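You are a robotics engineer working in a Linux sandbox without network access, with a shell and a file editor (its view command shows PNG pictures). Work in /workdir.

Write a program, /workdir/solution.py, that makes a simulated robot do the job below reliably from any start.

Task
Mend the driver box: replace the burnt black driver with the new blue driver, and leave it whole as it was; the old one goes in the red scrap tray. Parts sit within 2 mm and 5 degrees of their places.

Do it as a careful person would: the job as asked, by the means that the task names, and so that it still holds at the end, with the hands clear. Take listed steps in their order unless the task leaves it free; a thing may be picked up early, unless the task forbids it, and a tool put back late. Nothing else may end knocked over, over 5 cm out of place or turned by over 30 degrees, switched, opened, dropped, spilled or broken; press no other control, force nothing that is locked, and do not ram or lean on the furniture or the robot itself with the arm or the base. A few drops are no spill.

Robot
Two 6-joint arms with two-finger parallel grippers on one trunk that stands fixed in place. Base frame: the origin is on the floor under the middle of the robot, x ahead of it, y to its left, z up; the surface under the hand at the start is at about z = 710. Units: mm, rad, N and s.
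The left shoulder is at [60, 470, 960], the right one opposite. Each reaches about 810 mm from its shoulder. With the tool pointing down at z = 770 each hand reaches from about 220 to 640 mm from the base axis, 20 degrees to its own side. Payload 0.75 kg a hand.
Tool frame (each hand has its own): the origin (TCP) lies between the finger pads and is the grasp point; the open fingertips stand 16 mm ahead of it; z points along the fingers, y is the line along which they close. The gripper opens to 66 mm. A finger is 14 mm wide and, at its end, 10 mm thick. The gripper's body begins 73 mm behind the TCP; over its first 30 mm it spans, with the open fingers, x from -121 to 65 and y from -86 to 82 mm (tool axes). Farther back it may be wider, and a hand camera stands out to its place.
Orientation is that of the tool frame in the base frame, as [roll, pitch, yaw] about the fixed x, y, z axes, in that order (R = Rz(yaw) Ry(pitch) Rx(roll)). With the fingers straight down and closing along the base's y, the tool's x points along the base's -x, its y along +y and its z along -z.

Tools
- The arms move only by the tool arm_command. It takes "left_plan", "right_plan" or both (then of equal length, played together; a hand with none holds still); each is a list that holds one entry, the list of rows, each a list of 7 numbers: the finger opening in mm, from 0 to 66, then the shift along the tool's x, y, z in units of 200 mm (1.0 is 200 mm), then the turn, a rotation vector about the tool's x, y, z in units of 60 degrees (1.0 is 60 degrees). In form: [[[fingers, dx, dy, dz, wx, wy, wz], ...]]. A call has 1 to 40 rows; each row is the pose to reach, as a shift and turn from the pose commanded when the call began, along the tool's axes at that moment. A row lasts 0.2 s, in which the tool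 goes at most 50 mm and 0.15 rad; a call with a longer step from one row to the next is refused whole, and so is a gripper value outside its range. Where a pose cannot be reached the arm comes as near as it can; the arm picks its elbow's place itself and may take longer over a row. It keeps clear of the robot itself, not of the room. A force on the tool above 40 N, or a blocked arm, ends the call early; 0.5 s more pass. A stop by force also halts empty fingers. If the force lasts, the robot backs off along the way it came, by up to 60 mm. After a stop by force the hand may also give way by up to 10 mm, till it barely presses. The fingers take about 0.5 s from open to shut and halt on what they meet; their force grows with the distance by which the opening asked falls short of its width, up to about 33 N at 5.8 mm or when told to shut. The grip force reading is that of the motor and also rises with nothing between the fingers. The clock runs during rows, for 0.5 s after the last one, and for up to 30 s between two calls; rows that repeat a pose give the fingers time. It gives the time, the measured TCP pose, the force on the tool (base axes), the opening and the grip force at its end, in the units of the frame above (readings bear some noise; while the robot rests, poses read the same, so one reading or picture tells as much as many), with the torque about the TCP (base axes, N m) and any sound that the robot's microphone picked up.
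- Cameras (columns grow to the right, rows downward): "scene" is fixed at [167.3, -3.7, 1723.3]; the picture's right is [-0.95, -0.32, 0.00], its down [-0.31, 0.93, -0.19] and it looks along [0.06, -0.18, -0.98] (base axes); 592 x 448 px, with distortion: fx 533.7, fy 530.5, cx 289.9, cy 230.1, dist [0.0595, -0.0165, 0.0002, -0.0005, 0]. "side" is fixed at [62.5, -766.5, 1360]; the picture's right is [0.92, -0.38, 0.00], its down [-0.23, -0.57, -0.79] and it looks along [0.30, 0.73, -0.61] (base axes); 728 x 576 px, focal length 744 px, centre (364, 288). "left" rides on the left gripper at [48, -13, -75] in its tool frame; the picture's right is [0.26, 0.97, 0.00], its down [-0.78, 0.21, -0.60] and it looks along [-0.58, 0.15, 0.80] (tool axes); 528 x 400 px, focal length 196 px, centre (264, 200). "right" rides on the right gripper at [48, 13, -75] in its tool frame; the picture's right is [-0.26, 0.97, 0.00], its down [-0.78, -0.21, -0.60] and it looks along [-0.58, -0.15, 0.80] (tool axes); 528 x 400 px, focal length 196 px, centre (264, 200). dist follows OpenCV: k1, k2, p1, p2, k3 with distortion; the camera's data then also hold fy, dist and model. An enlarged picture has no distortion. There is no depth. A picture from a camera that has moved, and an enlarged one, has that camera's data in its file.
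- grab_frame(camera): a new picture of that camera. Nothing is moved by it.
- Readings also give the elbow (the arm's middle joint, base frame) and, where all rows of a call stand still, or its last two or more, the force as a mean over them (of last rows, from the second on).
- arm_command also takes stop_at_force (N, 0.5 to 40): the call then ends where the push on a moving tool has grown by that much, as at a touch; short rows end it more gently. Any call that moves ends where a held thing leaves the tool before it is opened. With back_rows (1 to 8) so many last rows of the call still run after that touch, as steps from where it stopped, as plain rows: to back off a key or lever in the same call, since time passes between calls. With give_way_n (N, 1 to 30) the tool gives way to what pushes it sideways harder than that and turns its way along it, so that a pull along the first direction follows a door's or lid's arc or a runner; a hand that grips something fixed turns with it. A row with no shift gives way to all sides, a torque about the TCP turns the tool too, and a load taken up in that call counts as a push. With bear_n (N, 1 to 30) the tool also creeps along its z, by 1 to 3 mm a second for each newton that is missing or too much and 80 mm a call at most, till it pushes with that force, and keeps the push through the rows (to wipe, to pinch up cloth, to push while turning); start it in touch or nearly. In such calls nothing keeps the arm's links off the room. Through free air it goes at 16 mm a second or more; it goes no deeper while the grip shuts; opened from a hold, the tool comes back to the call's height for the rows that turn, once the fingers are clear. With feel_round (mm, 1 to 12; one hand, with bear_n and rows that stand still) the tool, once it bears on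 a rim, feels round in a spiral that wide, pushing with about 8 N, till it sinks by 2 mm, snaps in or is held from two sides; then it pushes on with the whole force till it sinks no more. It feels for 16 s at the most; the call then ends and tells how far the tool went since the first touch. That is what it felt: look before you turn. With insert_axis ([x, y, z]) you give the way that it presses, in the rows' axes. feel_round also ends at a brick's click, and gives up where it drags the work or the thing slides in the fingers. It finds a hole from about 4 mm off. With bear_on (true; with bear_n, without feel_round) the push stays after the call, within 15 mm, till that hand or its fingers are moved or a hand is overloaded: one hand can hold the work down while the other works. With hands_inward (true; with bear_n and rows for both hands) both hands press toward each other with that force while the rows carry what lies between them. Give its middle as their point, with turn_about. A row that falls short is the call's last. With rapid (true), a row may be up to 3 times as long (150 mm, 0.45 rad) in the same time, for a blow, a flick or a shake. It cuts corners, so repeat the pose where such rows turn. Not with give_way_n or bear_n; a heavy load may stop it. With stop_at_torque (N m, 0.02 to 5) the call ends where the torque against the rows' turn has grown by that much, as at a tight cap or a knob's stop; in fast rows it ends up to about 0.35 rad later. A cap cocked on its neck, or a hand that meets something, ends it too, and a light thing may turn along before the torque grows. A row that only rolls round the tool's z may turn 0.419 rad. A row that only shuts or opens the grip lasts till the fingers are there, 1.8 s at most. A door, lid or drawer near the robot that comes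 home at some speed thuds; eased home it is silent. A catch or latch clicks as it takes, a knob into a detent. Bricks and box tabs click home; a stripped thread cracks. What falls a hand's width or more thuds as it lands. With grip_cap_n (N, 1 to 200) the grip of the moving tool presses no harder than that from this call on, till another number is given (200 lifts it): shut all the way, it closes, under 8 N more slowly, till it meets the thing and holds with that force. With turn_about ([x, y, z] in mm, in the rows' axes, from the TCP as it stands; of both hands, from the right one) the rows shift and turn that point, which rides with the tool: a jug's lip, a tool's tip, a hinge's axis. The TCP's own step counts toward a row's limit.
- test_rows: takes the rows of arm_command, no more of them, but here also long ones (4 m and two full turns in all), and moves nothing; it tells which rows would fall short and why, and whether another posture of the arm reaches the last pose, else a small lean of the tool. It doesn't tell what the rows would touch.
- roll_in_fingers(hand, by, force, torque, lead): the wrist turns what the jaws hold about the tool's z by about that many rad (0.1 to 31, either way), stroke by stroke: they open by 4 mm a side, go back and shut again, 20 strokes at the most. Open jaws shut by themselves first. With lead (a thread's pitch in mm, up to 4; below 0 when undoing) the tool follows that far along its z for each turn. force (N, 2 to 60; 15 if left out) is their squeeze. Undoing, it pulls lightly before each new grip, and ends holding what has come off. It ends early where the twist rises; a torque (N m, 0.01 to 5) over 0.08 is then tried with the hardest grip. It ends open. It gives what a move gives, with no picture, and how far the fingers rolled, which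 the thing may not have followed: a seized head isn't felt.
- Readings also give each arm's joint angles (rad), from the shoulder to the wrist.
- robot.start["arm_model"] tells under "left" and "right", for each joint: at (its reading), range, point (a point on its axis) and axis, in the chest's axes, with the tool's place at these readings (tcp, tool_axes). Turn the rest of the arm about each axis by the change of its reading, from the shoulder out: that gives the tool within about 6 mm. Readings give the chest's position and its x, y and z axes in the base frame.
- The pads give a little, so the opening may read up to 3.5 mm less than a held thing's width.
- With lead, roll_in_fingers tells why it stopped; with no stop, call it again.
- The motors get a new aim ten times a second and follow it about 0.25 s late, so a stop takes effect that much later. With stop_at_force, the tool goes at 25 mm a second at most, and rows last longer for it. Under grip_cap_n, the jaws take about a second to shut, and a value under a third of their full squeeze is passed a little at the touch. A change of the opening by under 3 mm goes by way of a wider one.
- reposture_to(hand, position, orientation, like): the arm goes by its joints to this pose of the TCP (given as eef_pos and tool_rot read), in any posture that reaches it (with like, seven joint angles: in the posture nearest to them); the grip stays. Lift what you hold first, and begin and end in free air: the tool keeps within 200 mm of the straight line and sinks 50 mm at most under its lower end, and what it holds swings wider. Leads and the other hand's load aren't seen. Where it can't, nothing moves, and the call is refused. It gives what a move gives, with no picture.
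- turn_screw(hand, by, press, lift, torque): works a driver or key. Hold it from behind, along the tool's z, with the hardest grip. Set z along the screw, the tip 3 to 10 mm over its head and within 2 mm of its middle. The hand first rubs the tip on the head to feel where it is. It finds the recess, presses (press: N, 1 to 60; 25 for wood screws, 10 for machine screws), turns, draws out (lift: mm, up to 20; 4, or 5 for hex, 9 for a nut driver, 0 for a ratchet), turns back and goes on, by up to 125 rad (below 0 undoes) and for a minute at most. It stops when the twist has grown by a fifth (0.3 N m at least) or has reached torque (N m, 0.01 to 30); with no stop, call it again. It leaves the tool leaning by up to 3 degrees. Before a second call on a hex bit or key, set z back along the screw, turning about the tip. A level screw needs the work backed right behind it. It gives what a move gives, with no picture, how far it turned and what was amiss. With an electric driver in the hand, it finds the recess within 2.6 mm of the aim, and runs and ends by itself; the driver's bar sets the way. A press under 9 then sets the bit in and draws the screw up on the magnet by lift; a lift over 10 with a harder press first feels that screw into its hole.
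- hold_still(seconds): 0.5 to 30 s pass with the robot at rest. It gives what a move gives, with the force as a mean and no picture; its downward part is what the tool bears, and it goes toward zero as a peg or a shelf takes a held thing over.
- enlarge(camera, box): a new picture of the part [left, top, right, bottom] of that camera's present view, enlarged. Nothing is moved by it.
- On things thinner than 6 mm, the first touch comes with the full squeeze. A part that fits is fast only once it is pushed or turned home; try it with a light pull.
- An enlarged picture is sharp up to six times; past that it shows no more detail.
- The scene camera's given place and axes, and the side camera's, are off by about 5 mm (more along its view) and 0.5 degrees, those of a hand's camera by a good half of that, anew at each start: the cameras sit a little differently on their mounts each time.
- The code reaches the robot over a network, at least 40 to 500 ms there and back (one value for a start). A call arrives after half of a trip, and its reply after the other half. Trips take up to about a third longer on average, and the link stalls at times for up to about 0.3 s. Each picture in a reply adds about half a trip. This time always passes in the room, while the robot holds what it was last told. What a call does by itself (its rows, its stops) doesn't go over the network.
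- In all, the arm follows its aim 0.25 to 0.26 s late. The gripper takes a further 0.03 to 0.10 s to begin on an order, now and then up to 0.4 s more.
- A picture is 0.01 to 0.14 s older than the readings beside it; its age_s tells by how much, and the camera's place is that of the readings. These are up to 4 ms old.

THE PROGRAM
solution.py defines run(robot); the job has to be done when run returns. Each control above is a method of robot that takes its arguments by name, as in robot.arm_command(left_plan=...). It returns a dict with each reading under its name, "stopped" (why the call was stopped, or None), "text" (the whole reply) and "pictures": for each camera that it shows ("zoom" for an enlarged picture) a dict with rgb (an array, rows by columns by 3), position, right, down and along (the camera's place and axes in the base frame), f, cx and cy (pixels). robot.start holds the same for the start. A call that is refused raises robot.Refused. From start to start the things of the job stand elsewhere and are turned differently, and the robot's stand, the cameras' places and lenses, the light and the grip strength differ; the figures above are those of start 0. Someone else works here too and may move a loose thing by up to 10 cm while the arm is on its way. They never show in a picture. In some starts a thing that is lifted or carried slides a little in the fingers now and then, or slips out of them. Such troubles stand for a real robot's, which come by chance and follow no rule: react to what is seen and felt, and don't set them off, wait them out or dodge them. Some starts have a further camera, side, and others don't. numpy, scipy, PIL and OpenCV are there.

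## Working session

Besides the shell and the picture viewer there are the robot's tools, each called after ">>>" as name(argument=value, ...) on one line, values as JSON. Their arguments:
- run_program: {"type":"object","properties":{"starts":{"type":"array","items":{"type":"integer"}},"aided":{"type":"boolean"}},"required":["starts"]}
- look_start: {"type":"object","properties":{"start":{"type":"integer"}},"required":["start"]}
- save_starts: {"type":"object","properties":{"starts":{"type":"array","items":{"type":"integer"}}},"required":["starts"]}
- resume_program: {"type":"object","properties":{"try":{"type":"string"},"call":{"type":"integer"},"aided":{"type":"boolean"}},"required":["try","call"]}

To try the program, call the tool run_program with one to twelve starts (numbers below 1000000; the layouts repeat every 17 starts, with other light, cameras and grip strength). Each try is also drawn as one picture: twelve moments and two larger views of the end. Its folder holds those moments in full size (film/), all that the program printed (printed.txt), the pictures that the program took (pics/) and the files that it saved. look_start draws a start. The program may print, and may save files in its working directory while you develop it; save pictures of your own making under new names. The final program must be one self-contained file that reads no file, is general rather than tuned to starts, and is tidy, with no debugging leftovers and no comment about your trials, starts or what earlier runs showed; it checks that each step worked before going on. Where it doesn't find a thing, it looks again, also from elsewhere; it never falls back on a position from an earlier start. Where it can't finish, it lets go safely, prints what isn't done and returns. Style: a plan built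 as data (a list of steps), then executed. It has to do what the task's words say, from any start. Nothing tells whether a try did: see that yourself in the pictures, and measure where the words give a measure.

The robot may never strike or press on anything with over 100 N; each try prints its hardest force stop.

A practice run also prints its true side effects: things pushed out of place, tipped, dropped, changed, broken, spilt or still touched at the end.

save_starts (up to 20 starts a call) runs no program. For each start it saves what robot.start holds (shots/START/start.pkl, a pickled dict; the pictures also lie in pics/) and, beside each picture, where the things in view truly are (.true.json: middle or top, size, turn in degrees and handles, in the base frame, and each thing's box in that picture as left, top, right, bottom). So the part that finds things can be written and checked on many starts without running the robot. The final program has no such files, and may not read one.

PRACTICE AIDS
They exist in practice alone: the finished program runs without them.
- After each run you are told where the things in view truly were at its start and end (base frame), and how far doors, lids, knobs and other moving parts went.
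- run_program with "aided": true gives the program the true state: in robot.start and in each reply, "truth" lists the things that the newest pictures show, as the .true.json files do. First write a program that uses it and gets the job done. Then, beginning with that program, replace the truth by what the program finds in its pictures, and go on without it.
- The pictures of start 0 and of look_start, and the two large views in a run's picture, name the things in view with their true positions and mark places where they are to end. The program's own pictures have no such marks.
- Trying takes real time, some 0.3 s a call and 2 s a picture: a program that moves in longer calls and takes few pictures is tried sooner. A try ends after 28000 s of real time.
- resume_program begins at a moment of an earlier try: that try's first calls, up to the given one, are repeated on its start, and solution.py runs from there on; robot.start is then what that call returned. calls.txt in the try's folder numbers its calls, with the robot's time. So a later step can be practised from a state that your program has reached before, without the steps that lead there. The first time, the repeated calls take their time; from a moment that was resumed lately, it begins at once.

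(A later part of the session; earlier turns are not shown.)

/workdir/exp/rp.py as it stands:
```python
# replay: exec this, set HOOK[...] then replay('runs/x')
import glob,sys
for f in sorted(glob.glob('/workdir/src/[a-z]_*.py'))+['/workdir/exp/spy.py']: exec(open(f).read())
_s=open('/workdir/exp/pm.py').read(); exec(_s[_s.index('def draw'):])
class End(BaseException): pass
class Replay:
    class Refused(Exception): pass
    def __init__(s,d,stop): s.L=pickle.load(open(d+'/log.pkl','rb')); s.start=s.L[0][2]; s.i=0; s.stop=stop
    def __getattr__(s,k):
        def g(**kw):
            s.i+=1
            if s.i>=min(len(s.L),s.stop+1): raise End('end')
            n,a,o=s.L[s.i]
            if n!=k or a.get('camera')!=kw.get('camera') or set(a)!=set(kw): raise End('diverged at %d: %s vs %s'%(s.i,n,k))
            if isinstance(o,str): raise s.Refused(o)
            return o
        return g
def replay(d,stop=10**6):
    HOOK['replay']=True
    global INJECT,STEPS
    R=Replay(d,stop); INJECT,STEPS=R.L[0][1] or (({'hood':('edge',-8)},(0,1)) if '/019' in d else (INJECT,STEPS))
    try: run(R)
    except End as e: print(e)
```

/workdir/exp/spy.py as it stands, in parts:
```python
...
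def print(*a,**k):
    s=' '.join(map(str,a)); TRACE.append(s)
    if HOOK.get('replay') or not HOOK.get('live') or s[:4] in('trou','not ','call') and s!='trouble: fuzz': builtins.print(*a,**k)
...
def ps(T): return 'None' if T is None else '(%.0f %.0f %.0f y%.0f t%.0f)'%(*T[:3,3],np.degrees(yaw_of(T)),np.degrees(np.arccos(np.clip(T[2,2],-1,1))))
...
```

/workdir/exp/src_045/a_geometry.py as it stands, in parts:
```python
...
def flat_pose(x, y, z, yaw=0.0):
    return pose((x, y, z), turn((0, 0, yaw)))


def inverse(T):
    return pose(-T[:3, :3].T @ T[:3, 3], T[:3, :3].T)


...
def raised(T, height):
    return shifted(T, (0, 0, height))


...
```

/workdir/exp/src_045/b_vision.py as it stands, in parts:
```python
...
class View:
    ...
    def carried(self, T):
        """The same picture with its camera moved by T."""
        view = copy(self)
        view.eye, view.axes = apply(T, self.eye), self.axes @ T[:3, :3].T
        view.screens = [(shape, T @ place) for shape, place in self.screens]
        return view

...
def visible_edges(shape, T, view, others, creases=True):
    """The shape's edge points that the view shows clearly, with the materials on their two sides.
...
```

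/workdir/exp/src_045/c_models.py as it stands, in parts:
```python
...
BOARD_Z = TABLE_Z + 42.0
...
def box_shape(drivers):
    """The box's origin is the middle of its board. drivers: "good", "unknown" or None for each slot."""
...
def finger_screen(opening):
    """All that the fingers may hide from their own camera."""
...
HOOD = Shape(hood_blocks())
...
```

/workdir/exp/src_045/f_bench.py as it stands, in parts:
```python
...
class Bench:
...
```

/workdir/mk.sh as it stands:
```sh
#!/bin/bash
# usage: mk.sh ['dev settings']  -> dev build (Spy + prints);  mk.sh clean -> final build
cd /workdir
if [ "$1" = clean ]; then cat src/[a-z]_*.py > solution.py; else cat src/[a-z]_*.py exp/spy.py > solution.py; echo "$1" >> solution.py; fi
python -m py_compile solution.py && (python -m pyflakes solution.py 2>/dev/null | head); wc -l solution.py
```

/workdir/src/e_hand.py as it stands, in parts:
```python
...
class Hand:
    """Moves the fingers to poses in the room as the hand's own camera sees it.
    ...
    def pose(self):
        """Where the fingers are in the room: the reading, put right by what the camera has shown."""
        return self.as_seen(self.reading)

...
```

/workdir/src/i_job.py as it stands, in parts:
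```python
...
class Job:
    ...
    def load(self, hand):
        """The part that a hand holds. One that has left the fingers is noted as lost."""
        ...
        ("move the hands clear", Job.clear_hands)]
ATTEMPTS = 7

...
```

>>> run_program(starts=[278,119,120,121,122,123,124,126,127,128], aided=true)

```text
start 278: the program ran to its end; ended at 791 s after 289 calls; force stops 0; side effects: none; picture: runs/048_start278/film.png
truly, at the start (base frame, mm): blue driver middle [455.0, 97.0, 768.0], turned -90.0 degrees; blue driver middle [455.0, 59.0, 768.0], turned -90.0 degrees; blue driver middle [548.0, 243.0, 718.0], turned 2.0 degrees; blue driver middle [455.0, -17.0, 768.0], turned -90.0 degrees; white slotted hood middle [455.0, 40.0, 770.0], turned -90.0 degrees; burnt black driver middle [455.0, 21.0, 768.0], turned -90.0 degrees; red scrap tray top [405.0, -160.0, 714.0], turned -90.0 degrees; red scrap tray middle [405.0, -160.0, 722.0], turned -90.0 degrees; stepper driver box middle [455.0, 40.0, 736.0], turned -90.0 degrees; green spares tray middle [479.0, 246.0, 714.0], turned -70.0 degrees; leaflet middle [776.0, -52.0, 843.0], turned -109.0 degrees
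truly, at the end (base frame, mm): blue driver middle [455.0, 97.0, 768.0], turned -90.0 degrees; blue driver middle [455.0, 59.0, 768.0], turned -90.0 degrees; blue driver middle [455.0, 21.0, 767.0], turned -90.0 degrees; blue driver middle [455.0, -17.0, 768.0], turned -90.0 degrees; white slotted hood middle [455.0, 40.0, 770.0], turned -90.0 degrees; burnt black driver middle [401.0, -159.0, 726.0], turned -122.0 degrees; red scrap tray top [405.0, -160.0, 714.0], turned -90.0 degrees; red scrap tray middle [405.0, -160.0, 722.0], turned -90.0 degrees; green spares tray middle [479.0, 246.0, 714.0], turned -70.0 degrees
trouble: the left arm stopped: stopped in row 5 (left hand): the held thing left the tool; the commanded pose is now the measured one
trouble: the hood slipped out of the fingers
trouble: the box cannot be made out where it was
trouble: the fingers shut to 0 mm, which is not on the new driver
calls 289 pics 132 robot time 791.0 real 1467 cpu 301

start 119: the program ran to its end; ended at 415 s after 149 calls; force stops 0; side effects: none; picture: runs/048_start119/film.png
truly, at the start (base frame, mm): blue driver middle [305.0, -3.0, 768.0], turned -90.0 degrees; blue driver middle [305.0, -41.0, 768.0], turned -90.0 degrees; blue driver middle [299.0, 138.0, 726.0], turned -18.0 degrees; blue driver middle [305.0, -117.0, 768.0], turned -90.0 degrees; white slotted hood middle [305.0, -60.0, 770.0], turned -90.0 degrees; burnt black driver middle [305.0, -79.0, 768.0], turned -90.0 degrees; red scrap tray top [255.0, -260.0, 714.0], turned -90.0 degrees; leaflet middle [590.0, -185.0, 843.0], turned -75.0 degrees; red scrap tray middle [255.0, -260.0, 722.0], turned -90.0 degrees; stepper driver box middle [305.0, -60.0, 736.0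], turned -90.0 degrees; green spares tray middle [267.0, 122.0, 714.0], turned -114.0 degrees
truly, at the end (base frame, mm): blue driver middle [305.0, -3.0, 768.0], turned -90.0 degrees; blue driver middle [305.0, -41.0, 768.0], turned -90.0 degrees; blue driver middle [305.0, -79.0, 767.0], turned -90.0 degrees; blue driver middle [305.0, -117.0, 768.0], turned -90.0 degrees; white slotted hood middle [305.0, -60.0, 770.0], turned -90.0 degrees; burnt black driver middle [245.0, -255.0, 726.0], turned -78.0 degrees; red scrap tray top [255.0, -260.0, 714.0], turned -90.0 degrees; red scrap tray middle [255.0, -260.0, 722.0], turned -90.0 degrees; leaflet middle [590.0, -185.0, 843.0], turned -75.0 degrees; green spares tray middle [267.0, 122.0, 714.0], turned -114.0 degrees; stepper driver box middle [305.0, -60.0, 736.0], turned -90.0 degrees
calls 149 pics 62 robot time 414.6 real 902 cpu 181

start 120: the program ran to its end; ended at 911 s after 298 calls; force stops 0; side effects: none; picture: runs/048_start120/film.png
truly, at the start (base frame, mm): blue driver middle [455.0, -3.0, 768.0], turned -90.0 degrees; blue driver middle [455.0, -41.0, 768.0], turned -90.0 degrees; blue driver middle [554.0, -67.0, 722.0], turned 93.0 degrees; blue driver middle [455.0, -117.0, 768.0], turned -90.0 degrees; white slotted hood middle [455.0, -60.0, 770.0], turned -90.0 degrees; burnt black driver middle [455.0, -79.0, 768.0], turned -90.0 degrees; red scrap tray top [405.0, -260.0, 714.0], turned -90.0 degrees; green spares tray middle [405.0, 130.0, 714.0], turned -90.0 degrees; red scrap tray middle [405.0, -260.0, 722.0], turned -90.0 degrees; stepper driver box middle [455.0, -60.0, 736.0], turned -90.0 degrees; leaflet middle [745.0, -3.0, 843.0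], turned -74.0 degrees
truly, at the end (base frame, mm): blue driver middle [455.0, -3.0, 768.0], turned -90.0 degrees; blue driver middle [455.0, -41.0, 768.0], turned -90.0 degrees; blue driver middle [455.0, -79.0, 767.0], turned -90.0 degrees; blue driver middle [455.0, -117.0, 768.0], turned -90.0 degrees; white slotted hood middle [455.0, -60.0, 770.0], turned -90.0 degrees; burnt black driver middle [399.0, -262.0, 726.0], turned -150.0 degrees; red scrap tray top [405.0, -260.0, 714.0], turned -90.0 degrees; red scrap tray middle [405.0, -260.0, 722.0], turned -90.0 degrees; green spares tray middle [405.0, 130.0, 714.0], turned -90.0 degrees; stepper driver box middle [455.0, -60.0, 736.0], turned -90.0 degrees
trouble: the box cannot be made out where it was
trouble: the box cannot be made out where it was
trouble: the box cannot be made out where it was
calls 298 pics 150 robot time 910.7 real 1537 cpu 251

start 121: the program ran to its end; ended at 509 s after 193 calls; force stops 0; side effects: none; picture: runs/048_start121/film.png
truly, at the start (base frame, mm): blue driver middle [355.0, 47.0, 768.0], turned -90.0 degrees; blue driver middle [355.0, 9.0, 768.0], turned -90.0 degrees; blue driver middle [481.0, -77.0, 722.0], turned 46.0 degrees; blue driver middle [355.0, -67.0, 768.0], turned -90.0 degrees; white slotted hood middle [355.0, -10.0, 770.0], turned -90.0 degrees; burnt black driver middle [355.0, -29.0, 768.0], turned -90.0 degrees; red scrap tray top [305.0, -210.0, 714.0], turned -90.0 degrees; red scrap tray middle [305.0, -210.0, 722.0], turned -90.0 degrees; stepper driver box middle [355.0, -10.0, 736.0], turned -90.0 degrees; leaflet middle [660.0, -89.0, 843.0], turned -92.0 degrees; green spares tray middle [305.0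, 180.0, 714.0], turned -90.0 degrees
truly, at the end (base frame, mm): blue driver middle [355.0, 47.0, 768.0], turned -90.0 degrees; blue driver middle [355.0, 9.0, 768.0], turned -90.0 degrees; blue driver middle [355.0, -29.0, 767.0], turned -90.0 degrees; blue driver middle [355.0, -67.0, 768.0], turned -90.0 degrees; white slotted hood middle [355.0, -10.0, 770.0], turned -90.0 degrees; burnt black driver middle [310.0, -201.0, 726.0], turned 30.0 degrees; red scrap tray top [305.0, -210.0, 714.0], turned -90.0 degrees; red scrap tray middle [305.0, -210.0, 722.0], turned -90.0 degrees; green spares tray middle [305.0, 180.0, 714.0], turned -90.0 degrees; stepper driver box middle [355.0, -10.0, 736.0], turned -90.0 degrees
calls 193 pics 95 robot time 509.2 real 1005 cpu 167

start 122: the program ran to its end; ended at 283 s after 117 calls; force stops 0; side effects: none; picture: runs/048_start122/film.png
truly, at the start (base frame, mm): blue driver middle [305.0, 97.0, 768.0], turned -90.0 degrees; blue driver middle [305.0, 59.0, 768.0], turned -90.0 degrees; blue driver middle [430.0, 165.0, 722.0], turned 66.0 degrees; blue driver middle [305.0, -17.0, 768.0], turned -90.0 degrees; white slotted hood middle [305.0, 40.0, 770.0], turned -90.0 degrees; burnt black driver middle [305.0, 21.0, 768.0], turned -90.0 degrees; red scrap tray top [255.0, -160.0, 714.0], turned -90.0 degrees; stepper driver box middle [305.0, 40.0, 736.0], turned -90.0 degrees; red scrap tray middle [255.0, -160.0, 722.0], turned -90.0 degrees; green spares tray middle [255.0, 230.0, 714.0], turned -90.0 degrees; leaflet middle [597.0, 36.0, 843.0], turned -83.0 degrees
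truly, at the end (base frame, mm): blue driver middle [306.0, 98.0, 768.0], turned -90.0 degrees; blue driver middle [306.0, 60.0, 768.0], turned -90.0 degrees; blue driver middle [306.0, 22.0, 767.0], turned -90.0 degrees; blue driver middle [306.0, -16.0, 768.0], turned -90.0 degrees; white slotted hood middle [306.0, 41.0, 770.0], turned -90.0 degrees; burnt black driver middle [259.0, -160.0, 726.0], turned -91.0 degrees; red scrap tray top [255.0, -160.0, 714.0], turned -90.0 degrees; green spares tray middle [255.0, 230.0, 714.0], turned -90.0 degrees; red scrap tray middle [255.0, -160.0, 722.0], turned -90.0 degrees; stepper driver box middle [306.0, 41.0, 736.0], turned -90.0 degrees
calls 117 pics 43 robot time 282.8 real 587 cpu 80

start 123: the program ran to its end; ended at 607 s after 213 calls; force stops 0; side effects: none; picture: runs/048_start123/film.png
truly, at the start (base frame, mm): blue driver middle [305.0, 47.0, 768.0], turned -90.0 degrees; blue driver middle [305.0, 9.0, 768.0], turned -90.0 degrees; blue driver middle [348.0, 173.0, 726.0], turned -99.0 degrees; blue driver middle [305.0, -67.0, 768.0], turned -90.0 degrees; white slotted hood middle [305.0, -10.0, 770.0], turned -90.0 degrees; burnt black driver middle [305.0, -29.0, 768.0], turned -90.0 degrees; red scrap tray top [255.0, -210.0, 714.0], turned -90.0 degrees; green spares tray middle [348.0, 173.0, 714.0], turned -99.0 degrees; stepper driver box middle [305.0, -10.0, 736.0], turned -90.0 degrees; red scrap tray middle [255.0, -210.0, 722.0], turned -90.0 degrees; leaflet middle [631.0, -90.0, 843.0], turned -108.0 degrees
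truly, at the end (base frame, mm): blue driver middle [305.0, 47.0, 768.0], turned -90.0 degrees; blue driver middle [305.0, 9.0, 768.0], turned -90.0 degrees; blue driver middle [305.0, -29.0, 767.0], turned -90.0 degrees; blue driver middle [305.0, -67.0, 768.0], turned -90.0 degrees; white slotted hood middle [305.0, -10.0, 770.0], turned -90.0 degrees; burnt black driver middle [257.0, -204.0, 726.0], turned -91.0 degrees; red scrap tray top [255.0, -210.0, 714.0], turned -90.0 degrees; red scrap tray middle [255.0, -210.0, 722.0], turned -90.0 degrees; green spares tray middle [348.0, 173.0, 714.0], turned -99.0 degrees; stepper driver box middle [305.0, -10.0, 736.0], turned -90.0 degrees
calls 213 pics 105 robot time 607.0 real 1061 cpu 187

start 124: the program ran to its end; ended at 597 s after 229 calls; force stops 0; side effects: none; picture: runs/048_start124/film.png
truly, at the start (base frame, mm): blue driver middle [405.0, -3.0, 768.0], turned -90.0 degrees; blue driver middle [405.0, -41.0, 768.0], turned -90.0 degrees; blue driver middle [448.0, 95.0, 722.0], turned 3.0 degrees; blue driver middle [405.0, -117.0, 768.0], turned -90.0 degrees; white slotted hood middle [405.0, -60.0, 770.0], turned -90.0 degrees; burnt black driver middle [405.0, -79.0, 768.0], turned -90.0 degrees; red scrap tray top [355.0, -260.0, 714.0], turned -90.0 degrees; red scrap tray middle [355.0, -260.0, 722.0], turned -90.0 degrees; green spares tray middle [355.0, 130.0, 714.0], turned -90.0 degrees; stepper driver box middle [405.0, -60.0, 736.0], turned -90.0 degrees; leaflet middle [710.0, -147.0, 843.0], turned -86.0 degrees
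truly, at the end (base frame, mm): blue driver middle [405.0, -3.0, 768.0], turned -90.0 degrees; blue driver middle [405.0, -41.0, 768.0], turned -90.0 degrees; blue driver middle [405.0, -79.0, 767.0], turned -90.0 degrees; blue driver middle [405.0, -117.0, 768.0], turned -90.0 degrees; white slotted hood middle [405.0, -60.0, 770.0], turned -90.0 degrees; burnt black driver middle [352.0, -266.0, 726.0], turned -30.0 degrees; red scrap tray top [355.0, -260.0, 714.0], turned -90.0 degrees; red scrap tray middle [355.0, -260.0, 722.0], turned -90.0 degrees; green spares tray middle [355.0, 130.0, 714.0], turned -90.0 degrees; stepper driver box middle [405.0, -60.0, 736.0], turned -90.0 degrees
calls 229 pics 111 robot time 596.8 real 1176 cpu 229

start 126: the program ran to its end; ended at 557 s after 200 calls; force stops 0; side effects: none; picture: runs/048_start126/film.png
truly, at the start (base frame, mm): blue driver middle [405.0, -3.0, 768.0], turned -90.0 degrees; blue driver middle [405.0, -41.0, 768.0], turned -90.0 degrees; blue driver middle [491.0, -83.0, 722.0], turned 146.0 degrees; blue driver middle [405.0, -117.0, 768.0], turned -90.0 degrees; white slotted hood middle [405.0, -60.0, 770.0], turned -90.0 degrees; burnt black driver middle [405.0, -79.0, 768.0], turned -90.0 degrees; red scrap tray top [355.0, -260.0, 714.0], turned -90.0 degrees; stepper driver box middle [405.0, -60.0, 736.0], turned -90.0 degrees; green spares tray middle [355.0, 130.0, 714.0], turned -90.0 degrees; red scrap tray middle [355.0, -260.0, 722.0], turned -90.0 degrees; leaflet middle [631.0, -68.0, 843.0], turned -89.0 degrees
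truly, at the end (base frame, mm): blue driver middle [405.0, -3.0, 768.0], turned -90.0 degrees; blue driver middle [405.0, -41.0, 768.0], turned -90.0 degrees; blue driver middle [405.0, -79.0, 767.0], turned -90.0 degrees; blue driver middle [405.0, -117.0, 768.0], turned -90.0 degrees; white slotted hood middle [405.0, -60.0, 770.0], turned -90.0 degrees; burnt black driver middle [354.0, -258.0, 726.0], turned -90.0 degrees; red scrap tray top [355.0, -260.0, 714.0], turned -90.0 degrees; red scrap tray middle [355.0, -260.0, 722.0], turned -90.0 degrees; green spares tray middle [355.0, 130.0, 714.0], turned -90.0 degrees; stepper driver box middle [405.0, -60.0, 736.0], turned -90.0 degrees
trouble: the new driver is not where it was
calls 200 pics 97 robot time 556.9 real 1086 cpu 207

start 127: the program ran to its end; ended at 619 s after 205 calls; force stops 0; side effects: none; picture: runs/048_start127/film.png
truly, at the start (base frame, mm): blue driver middle [455.0, -3.0, 768.0], turned -90.0 degrees; blue driver middle [455.0, -41.0, 768.0], turned -90.0 degrees; blue driver middle [563.0, -55.0, 722.0], turned -75.0 degrees; blue driver middle [455.0, -117.0, 768.0], turned -90.0 degrees; white slotted hood middle [455.0, -60.0, 770.0], turned -90.0 degrees; burnt black driver middle [455.0, -79.0, 768.0], turned -90.0 degrees; red scrap tray top [405.0, -260.0, 714.0], turned -90.0 degrees; green spares tray middle [405.0, 130.0, 714.0], turned -90.0 degrees; red scrap tray middle [405.0, -260.0, 722.0], turned -90.0 degrees; stepper driver box middle [455.0, -60.0, 736.0], turned -90.0 degrees; leaflet middle [767.0, -89.0, 843.0], turned -94.0 degrees
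truly, at the end (base frame, mm): blue driver middle [455.0, -3.0, 768.0], turned -90.0 degrees; blue driver middle [455.0, -41.0, 768.0], turned -90.0 degrees; blue driver middle [455.0, -79.0, 767.0], turned -90.0 degrees; blue driver middle [455.0, -117.0, 768.0], turned -90.0 degrees; white slotted hood middle [455.0, -60.0, 770.0], turned -90.0 degrees; burnt black driver middle [406.0, -260.0, 726.0], turned -121.0 degrees; red scrap tray top [405.0, -260.0, 714.0], turned -90.0 degrees; red scrap tray middle [405.0, -260.0, 722.0], turned -90.0 degrees; green spares tray middle [405.0, 130.0, 714.0], turned -90.0 degrees; stepper driver box middle [455.0, -60.0, 736.0], turned -90.0 degrees
trouble: the fingers shut to 17 mm, which is not on the new driver
calls 205 pics 102 robot time 619.1 real 1056 cpu 170

start 128: the program ran to its end; ended at 642 s after 227 calls; force stops 0; side effects: none; picture: runs/048_start128/film.png
truly, at the start (base frame, mm): blue driver middle [455.0, -3.0, 768.0], turned -90.0 degrees; blue driver middle [455.0, -41.0, 768.0], turned -90.0 degrees; blue driver middle [496.0, 109.0, 726.0], turned -106.0 degrees; blue driver middle [455.0, -117.0, 768.0], turned -90.0 degrees; white slotted hood middle [455.0, -60.0, 770.0], turned -90.0 degrees; burnt black driver middle [455.0, -79.0, 768.0], turned -90.0 degrees; red scrap tray top [405.0, -260.0, 714.0], turned -90.0 degrees; red scrap tray middle [405.0, -260.0, 722.0], turned -90.0 degrees; stepper driver box middle [455.0, -60.0, 736.0], turned -90.0 degrees; green spares tray middle [477.0, 137.0, 714.0], turned -84.0 degrees
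truly, at the end (base frame, mm): blue driver middle [455.0, -3.0, 768.0], turned -90.0 degrees; blue driver middle [455.0, -41.0, 768.0], turned -90.0 degrees; blue driver middle [455.0, -79.0, 767.0], turned -90.0 degrees; blue driver middle [455.0, -117.0, 768.0], turned -90.0 degrees; white slotted hood middle [455.0, -60.0, 770.0], turned -90.0 degrees; burnt black driver middle [403.0, -261.0, 726.0], turned -91.0 degrees; red scrap tray top [405.0, -260.0, 714.0], turned -90.0 degrees; red scrap tray middle [405.0, -260.0, 722.0], turned -90.0 degrees; green spares tray middle [477.0, 137.0, 714.0], turned -84.0 degrees; stepper driver box middle [455.0, -60.0, 736.0], turned -90.0 degrees
calls 227 pics 101 robot time 641.6 real 1236 cpu 207
```

```bash
cd /workdir; cp -r src exp/src_048
f(){ n=$(grep -n "$2" runs/048_start$1/trace.txt | sed -n "$3p" | cut -d: -f1); echo "== $1 $2"; awk -v n=$n 'NR<=n+0' runs/048_start$1/trace.txt | grep -v "pattern\|fingers left\|fingers right" | awk '{if($3=="box"||$3=="hood"){c++; if(c>2) {last=$0; next}} else {if(last)print last; last=""; c=0} print}' | tail -$4 | cut -c1-175; }
f 120 "cannot be made" 1 12; f 120 "cannot be made" 2 8;  f 120 "cannot be made" 3 8; f 127 "shut to" 1 13; f 278 "shut to" 1 11
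```

```text
== 120 cannot be made
  226 695.5 move r 1 (532 -281 783 y-91 t160) miss [0.6 -0.4 -0.2 | -0.2 0.1 -0.0] w 47.3 Fz -4.1
  227 695.5 hood fit 0.91 533 [0.2 -0.1 1.3 | -0.1 -0.1 0.2]
  227 695.5 hold True [0.2 -0.1 1.3 | -0.1 -0.1 0.2]
  227 695.5 carry hood right grasp (-0 -4 32 y-90 t160) firm True to (462 -63 752 y0 t0) True
  228 701.3 move r 13 (374 -66 829 y-90 t160) miss [2.4 -2.4 -1.1 | -0.4 -0.5 0.1] w 47.3 Fz 1.6
  229 701.3 box fit 0.79 198 [-1.5 -3.4 2.4 | 1.1 0.6 -0.8]
  229 701.3 bias right [14.5 -6.5 -6.3 | -1.3 1.0 0.9]
  230 705.4 move r 8 (462 -66 829 y-90 t160) miss [-2.7 -0.0 -2.2 | -0.4 0.4 0.2] w 47.3 Fz 1.2
  231 705.4 hood fit 0.99 545 [-0.1 -0.0 -0.0 | -0.0 0.1 -0.0]
  231 705.4 hold True [0.1 -0.1 1.3 | -0.1 0.0 0.2]
  231 705.4 box fit 0.00 0 [0.0 0.0 0.0 | 0.0 0.0 0.0]
  231 705.4 box fit 0.00 0 [0.0 0.0 0.0 | 0.0 0.0 0.0]
== 120 cannot be made
  241 741.0 move r 23 (374 -66 829 y-90 t160) miss [1.2 0.3 1.3 | 0.3 -0.3 -0.2] w 47.3 Fz 0.9
  242 741.0 box fit 0.81 198 [0.3 -0.5 0.2 | 0.0 0.1 -0.0]
  242 741.0 bias right [13.9 -6.0 -6.7 | -1.3 0.8 0.9]
  243 745.1 move r 8 (462 -66 829 y-90 t160) miss [-2.0 -1.4 -1.2 | -0.1 0.3 0.2] w 47.3 Fz 0.2
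  244 745.1 hood fit 0.99 546 [0.0 -0.0 0.0 | -0.0 -0.0 -0.0]
  244 745.1 hold True [0.1 -0.2 1.3 | -0.1 -0.0 0.2]
  244 745.1 box fit 0.00 0 [0.0 0.0 0.0 | 0.0 0.0 0.0]
  244 745.1 box fit 0.00 0 [0.0 0.0 0.0 | 0.0 0.0 0.0]
== 120 cannot be made
  254 780.7 move r 23 (374 -66 829 y-90 t160) miss [0.6 1.6 0.3 | 0.0 0.0 -0.1] w 47.3 Fz 1.2
  255 780.7 box fit 0.81 226 [-0.2 0.1 0.0 | -0.0 0.0 -0.0]
  255 780.7 bias right [14.1 -6.2 -6.8 | -1.3 0.8 0.9]
  256 784.8 move r 8 (462 -66 829 y-90 t160) miss [0.1 -1.2 -2.2 | -0.2 0.5 -0.2] w 47.3 Fz 1.1
  257 784.8 hood fit 0.99 552 [-0.0 -0.0 0.1 | -0.0 -0.0 -0.0]
  257 784.8 hold True [0.1 -0.2 1.4 | -0.2 -0.0 0.2]
  257 784.8 box fit 0.10 3 [1.0 -0.0 -0.0 | -0.0 -0.0 -0.0]
  257 784.8 box fit 0.03 1 [2.9 -0.0 -0.1 | -0.0 -0.1 -0.1]
== 127 shut to
  112 364.9 carry new driver right grasp (-3 0 31 y-0 t160) firm True to (461 -82 755 y0 t0) True
  113 376.7 move r 19 (562 -61 801 y15 t160) miss [0.9 -0.2 -1.6 | -0.3 -0.1 0.1] w 23.6 Fz 2.7
  114 376.7 driver fit 2 1.53 (567 -59 711 y15 t0)
  114 376.7 bias right [4.9 -7.1 3.6 | 0.3 1.6 -0.2]
  114 376.7 loose new driver right True (566 -59 710 y15 t0) [([563.0, -55.0, 722.0], 15.0, 0)]
  115 380.8 move r 1 (564 -60 765 y15 t160) miss [-0.2 -0.6 -0.9 | -0.2 -0.0 0.1] w 23.6 Fz 1.5
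  116 380.8 driver fit 2 1.53 (566 -58 710 y15 t0)
  116 380.8 bias right [4.9 -7.1 3.7 | 0.3 1.6 -0.2]
  116 380.8 loose new driver right True (566 -58 710 y15 t0) [([563.0, -55.0, 722.0], 15.0, 0)]
  117 385.2 move r 1 (564 -59 741 y15 t160) miss [0.5 -1.3 -1.3 | -0.2 0.1 -0.2] w 23.6 Fz 2.7
  118 386.6 move r 1 (564 -60 740 y15 t160) miss [0.4 0.5 -0.5 | 0.1 -0.1 0.0] w 23.6 Fz -1.0
  121 392.5 move r 1 (564 -60 784 y15 t160) miss [-0.0 -0.7 -2.5 | -0.3 0.2 -0.2] w 23.6 Fz -3.2
trouble: the fingers shut to 17 mm, which is not on the new driver
== 278 shut to
  152 458.2 driver fit 900 0.67 (618 278 714 y1 t29)
  152 458.2 loose new driver left False (542 240 721 y-88 t100) [([612.0, 278.0, 718.0], 90.0, 100)]
  153 463.4 move l 1 (551 240 754 y2 t180) miss [2.4 -2.4 3.1 | -0.5 -0.4 -0.5] w 36.2 Fz 1.5
  154 463.4 driver fit 1 0.03 (519 252 720 y-88 t100)
  156 463.4 driver fit 240 0.45 (615 273 710 y0 t0)
  156 463.4 driver fit 900 0.61 (617 279 714 y0 t34)
  156 463.4 loose new driver left False (542 240 721 y-88 t100) [([612.0, 278.0, 718.0], 90.0, 100)]
  157 469.2 move l 1 (551 240 730 y2 t180) miss [1.2 -0.4 1.1 | -0.2 -0.2 -0.0] w 36.2 Fz 1.8
  158 470.2 move l 1 (553 240 731 y2 t179) miss [-0.7 -0.8 0.7 | -0.1 0.2 0.1] w 36.2 Fz -0.2
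  161 475.1 move l 1 (552 239 777 y2 t180) miss [-1.7 0.6 -4.2 | 0.3 0.8 -0.1] w 36.0 Fz -2.0
trouble: the fingers shut to 0 mm, which is not on the new driver
```

```bash
cd /workdir && cat > exp/t73.py <<'E'
exec(open('/workdir/exp/rp.py').read())
import io,contextlib
L=pickle.load(open('runs/048_start127/log.pkl','rb'))
for i in range(117,123):
    k,kw,o=L[i]; print(i,k,o.get('time_s'),o.get('right_grip_width'),o.get('right_grip_force'),[(t['centre'],t['yaw']+90,t['tilt']) for t in o.get('truth',[]) if t['name']=='blue driver' and t['centre'][2]<750])
# visible box edges under a held hood
b=Bench(); b.box=flat_pose(0,0,BOARD_Z); b.slots=('good',)*4; b.hood.plugged=False
L=pickle.load(open('runs/048_start120/log.pkl','rb')); st=L[0][2]
R=Replay.__new__(Replay); R.start=st
for side in ('left','right'):
  h=Hand(R,side); h.width=47.3
  if side=='right': 
      import re
      l=[x for x in open('runs/048_start120/trace.txt') if 'fingers right' in x][-1]; print(l.strip()); h.fingers=pose(np.array(re.findall(r'-?[\d.]+',l.split('[')[1]),float))
  for g in b.hood.grasps:
    if g.firm and abs(np.degrees(np.arccos(-g.pose[2,2]))%10)<.1:
      row=[]
      for z in 45,36,17,6:
        F=raised(b.box,z)@g.pose; v=h.camera.carried(F@inverse(h.fingers)); v.screens=[(finger_screen(47.3),F)]
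        row.append(len(visible_edges(box_shape(b.slots),b.box,v,[(HOOD,raised(b.box,z))]).index))
      print(side,ps(g.pose),row)
E
python exp/t73.py
```

```text
117 arm_command 385.2 23.6 0.1 [([563.0, -55.0, 722.0], 15.0, 0)]
118 arm_command 386.6 23.6 0.1 [([563.0, -55.0, 722.0], 15.0, 0)]
119 arm_command 388.6 17.2 26.0 [([563.0, -56.0, 723.0], 15.0, 2)]
120 arm_command 390.3 23.6 0.0 [([563.0, -56.0, 722.0], 15.0, 0)]
121 arm_command 392.5 23.6 0.1 [([563.0, -56.0, 722.0], 15.0, 0)]
122 arm_command 393.9 23.6 0.2 [([563.0, -56.0, 722.0], 15.0, 0)]
left (0 4 33 y-90 t160) [64, 65, 137, 143]
left (0 0 34 y-90 t180) [55, 55, 79, 133]
left (-0 -4 33 y-90 t160) [58, 58, 59, 79]
left (0 -4 33 y90 t160) [35, 33, 78, 100]
left (0 0 34 y90 t180) [32, 33, 31, 84]
left (-0 4 33 y90 t160) [33, 32, 28, 30]
18  45.9 fingers right [ 4.73  2.69 -4.66]
right (0 4 33 y-90 t160) [32, 31, 97, 106]
right (0 0 34 y-90 t180) [31, 31, 32, 89]
right (-0 -4 33 y-90 t160) [31, 30, 29, 28]
right (0 -4 33 y90 t160) [56, 57, 129, 163]
right (0 0 34 y90 t180) [51, 54, 60, 136]
right (-0 4 33 y90 t160) [31, 45, 52, 54]
```

```bash
cd /workdir && awk '$1>=258 || /^trou/' runs/048_start120/trace.txt | grep "carry\|offset\|^trou\|push\|box fit" | awk '$1>=258' | grep -v "^trou" | awk '$1>264' | cut -c1-150 | head -24; grep -h "carry hood.*752 y" runs/04[67]_*/trace.txt | awk '{print $5,$8,$10,$11}' | sort | uniq -c | sort -rn | head -20
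```

```text
  265 805.3 box fit 0.80 140 [0.0 -0.1 -0.1 | -0.0 -0.0 -0.0]
  265 805.3 carry hood right grasp (-0 -4 32 y-90 t160) firm True to (567 -203 710 y0 t0) False
  275 834.3 carry hood right grasp (0 -1 34 y90 t175) firm True to (462 -63 752 y0 t0) True
  284 858.3 carry hood right grasp (0 -2 33 y90 t175) firm True to (462 -63 752 y0 t0) True
  286 875.4 box fit 0.78 161 [2.4 5.4 -0.0 | 1.2 0.5 0.6]
  288 879.7 box fit 0.96 53 [1.1 -0.9 0.5 | -0.4 0.5 -0.2]
  288 879.7 offset [-3.7 -1.1 42.3 | 0.1 0.1 -0.1]
  290 884.8 box fit 0.91 60 [-0.2 -0.2 0.3 | -0.3 0.5 -0.1]
  290 884.8 offset [0.3 -0.4 17.4 | 0.1 -0.2 0.5]
  292 888.2 box fit 0.90 135 [0.2 0.4 -0.5 | 0.1 -0.1 0.1]
  292 888.2 offset [-0.1 -0.3 6.9 | -0.1 0.3 -0.0]
  293 894.3 push -8 miss [0.4 0.7 -0.1 | 0.1 -0.0 0.0] w 47.4 Fz 14.9
  294 897.4 push -0.5 miss [0.1 -0.1 0.2 | -0.2 0.1 0.0] w 47.4 Fz 6.9
  297 901.6 box fit 0.97 609 [-0.1 -0.3 0.7 | 0.0 -0.5 -0.1]
      7 right 0 y-90 t180)
      5 right 2 y-90 t170)
      4 right -1 y90 t175)
      3 right 1 y-90 t175)
      3 right 0 y90 t180)
      3 right -2 y90 t170)
      2 right 0 y90 t175)
      2 left -5 y90 t155)
      2 left -1 y90 t175)
      1 right 2 y90 t179)
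      1 right 2 y90 t170)
      1 right 2 y-90 t180)
      1 right 1 y90 t170)
      1 right 1 y-90 t180)
      1 right 1 y-90 t174)
      1 right 1 y-90 t170)
      1 right -1 y90 t170)
      1 right -1 y-90 t180)
      1 left 1 y90 t175)
      1 left 1 y-90 t175)
```

```bash
cd /workdir && sed -i 's/^ATTEMPTS = 7/ATTEMPTS = 9/' src/i_job.py
for r in 025 026 028 029 030 036 037 039 040 045 046 047 048; do for d in runs/${r}_*; do s=$(grep -c "slipped" $d/printed.txt); m=$(grep -c "driver is not where\|hood is not where\|shut to 0" $d/printed.txt); n=${d##*start}; [ $s -gt 0 -o $m -gt 0 ] && echo -n "$r:$n(L$((n%17)) s$s m$m) "; done; done; echo; ./mk.sh
```

```text
026:121(L2 s1 m0) 026:123(L4 s2 m0) 028:141(L5 s0 m1) 029:146(L10 s1 m1) 029:151(L15 s1 m0) 030:206(L2 s0 m1) 036:215(L11 s1 m0) 036:216(L12 s1 m0) 037:216(L12 s2 m0) 039:227(L6 s1 m0) 039:228(L7 s1 m0) 039:230(L9 s2 m0) 039:232(L11 s1 m1) 040:241(L3 s1 m0) 040:242(L4 s1 m0) 040:243(L5 s3 m0) 046:266(L11 s1 m0) 047:278(L6 s0 m1) 048:126(L7 s0 m1) 048:278(L6 s1 m1) 
2290 solution.py
```

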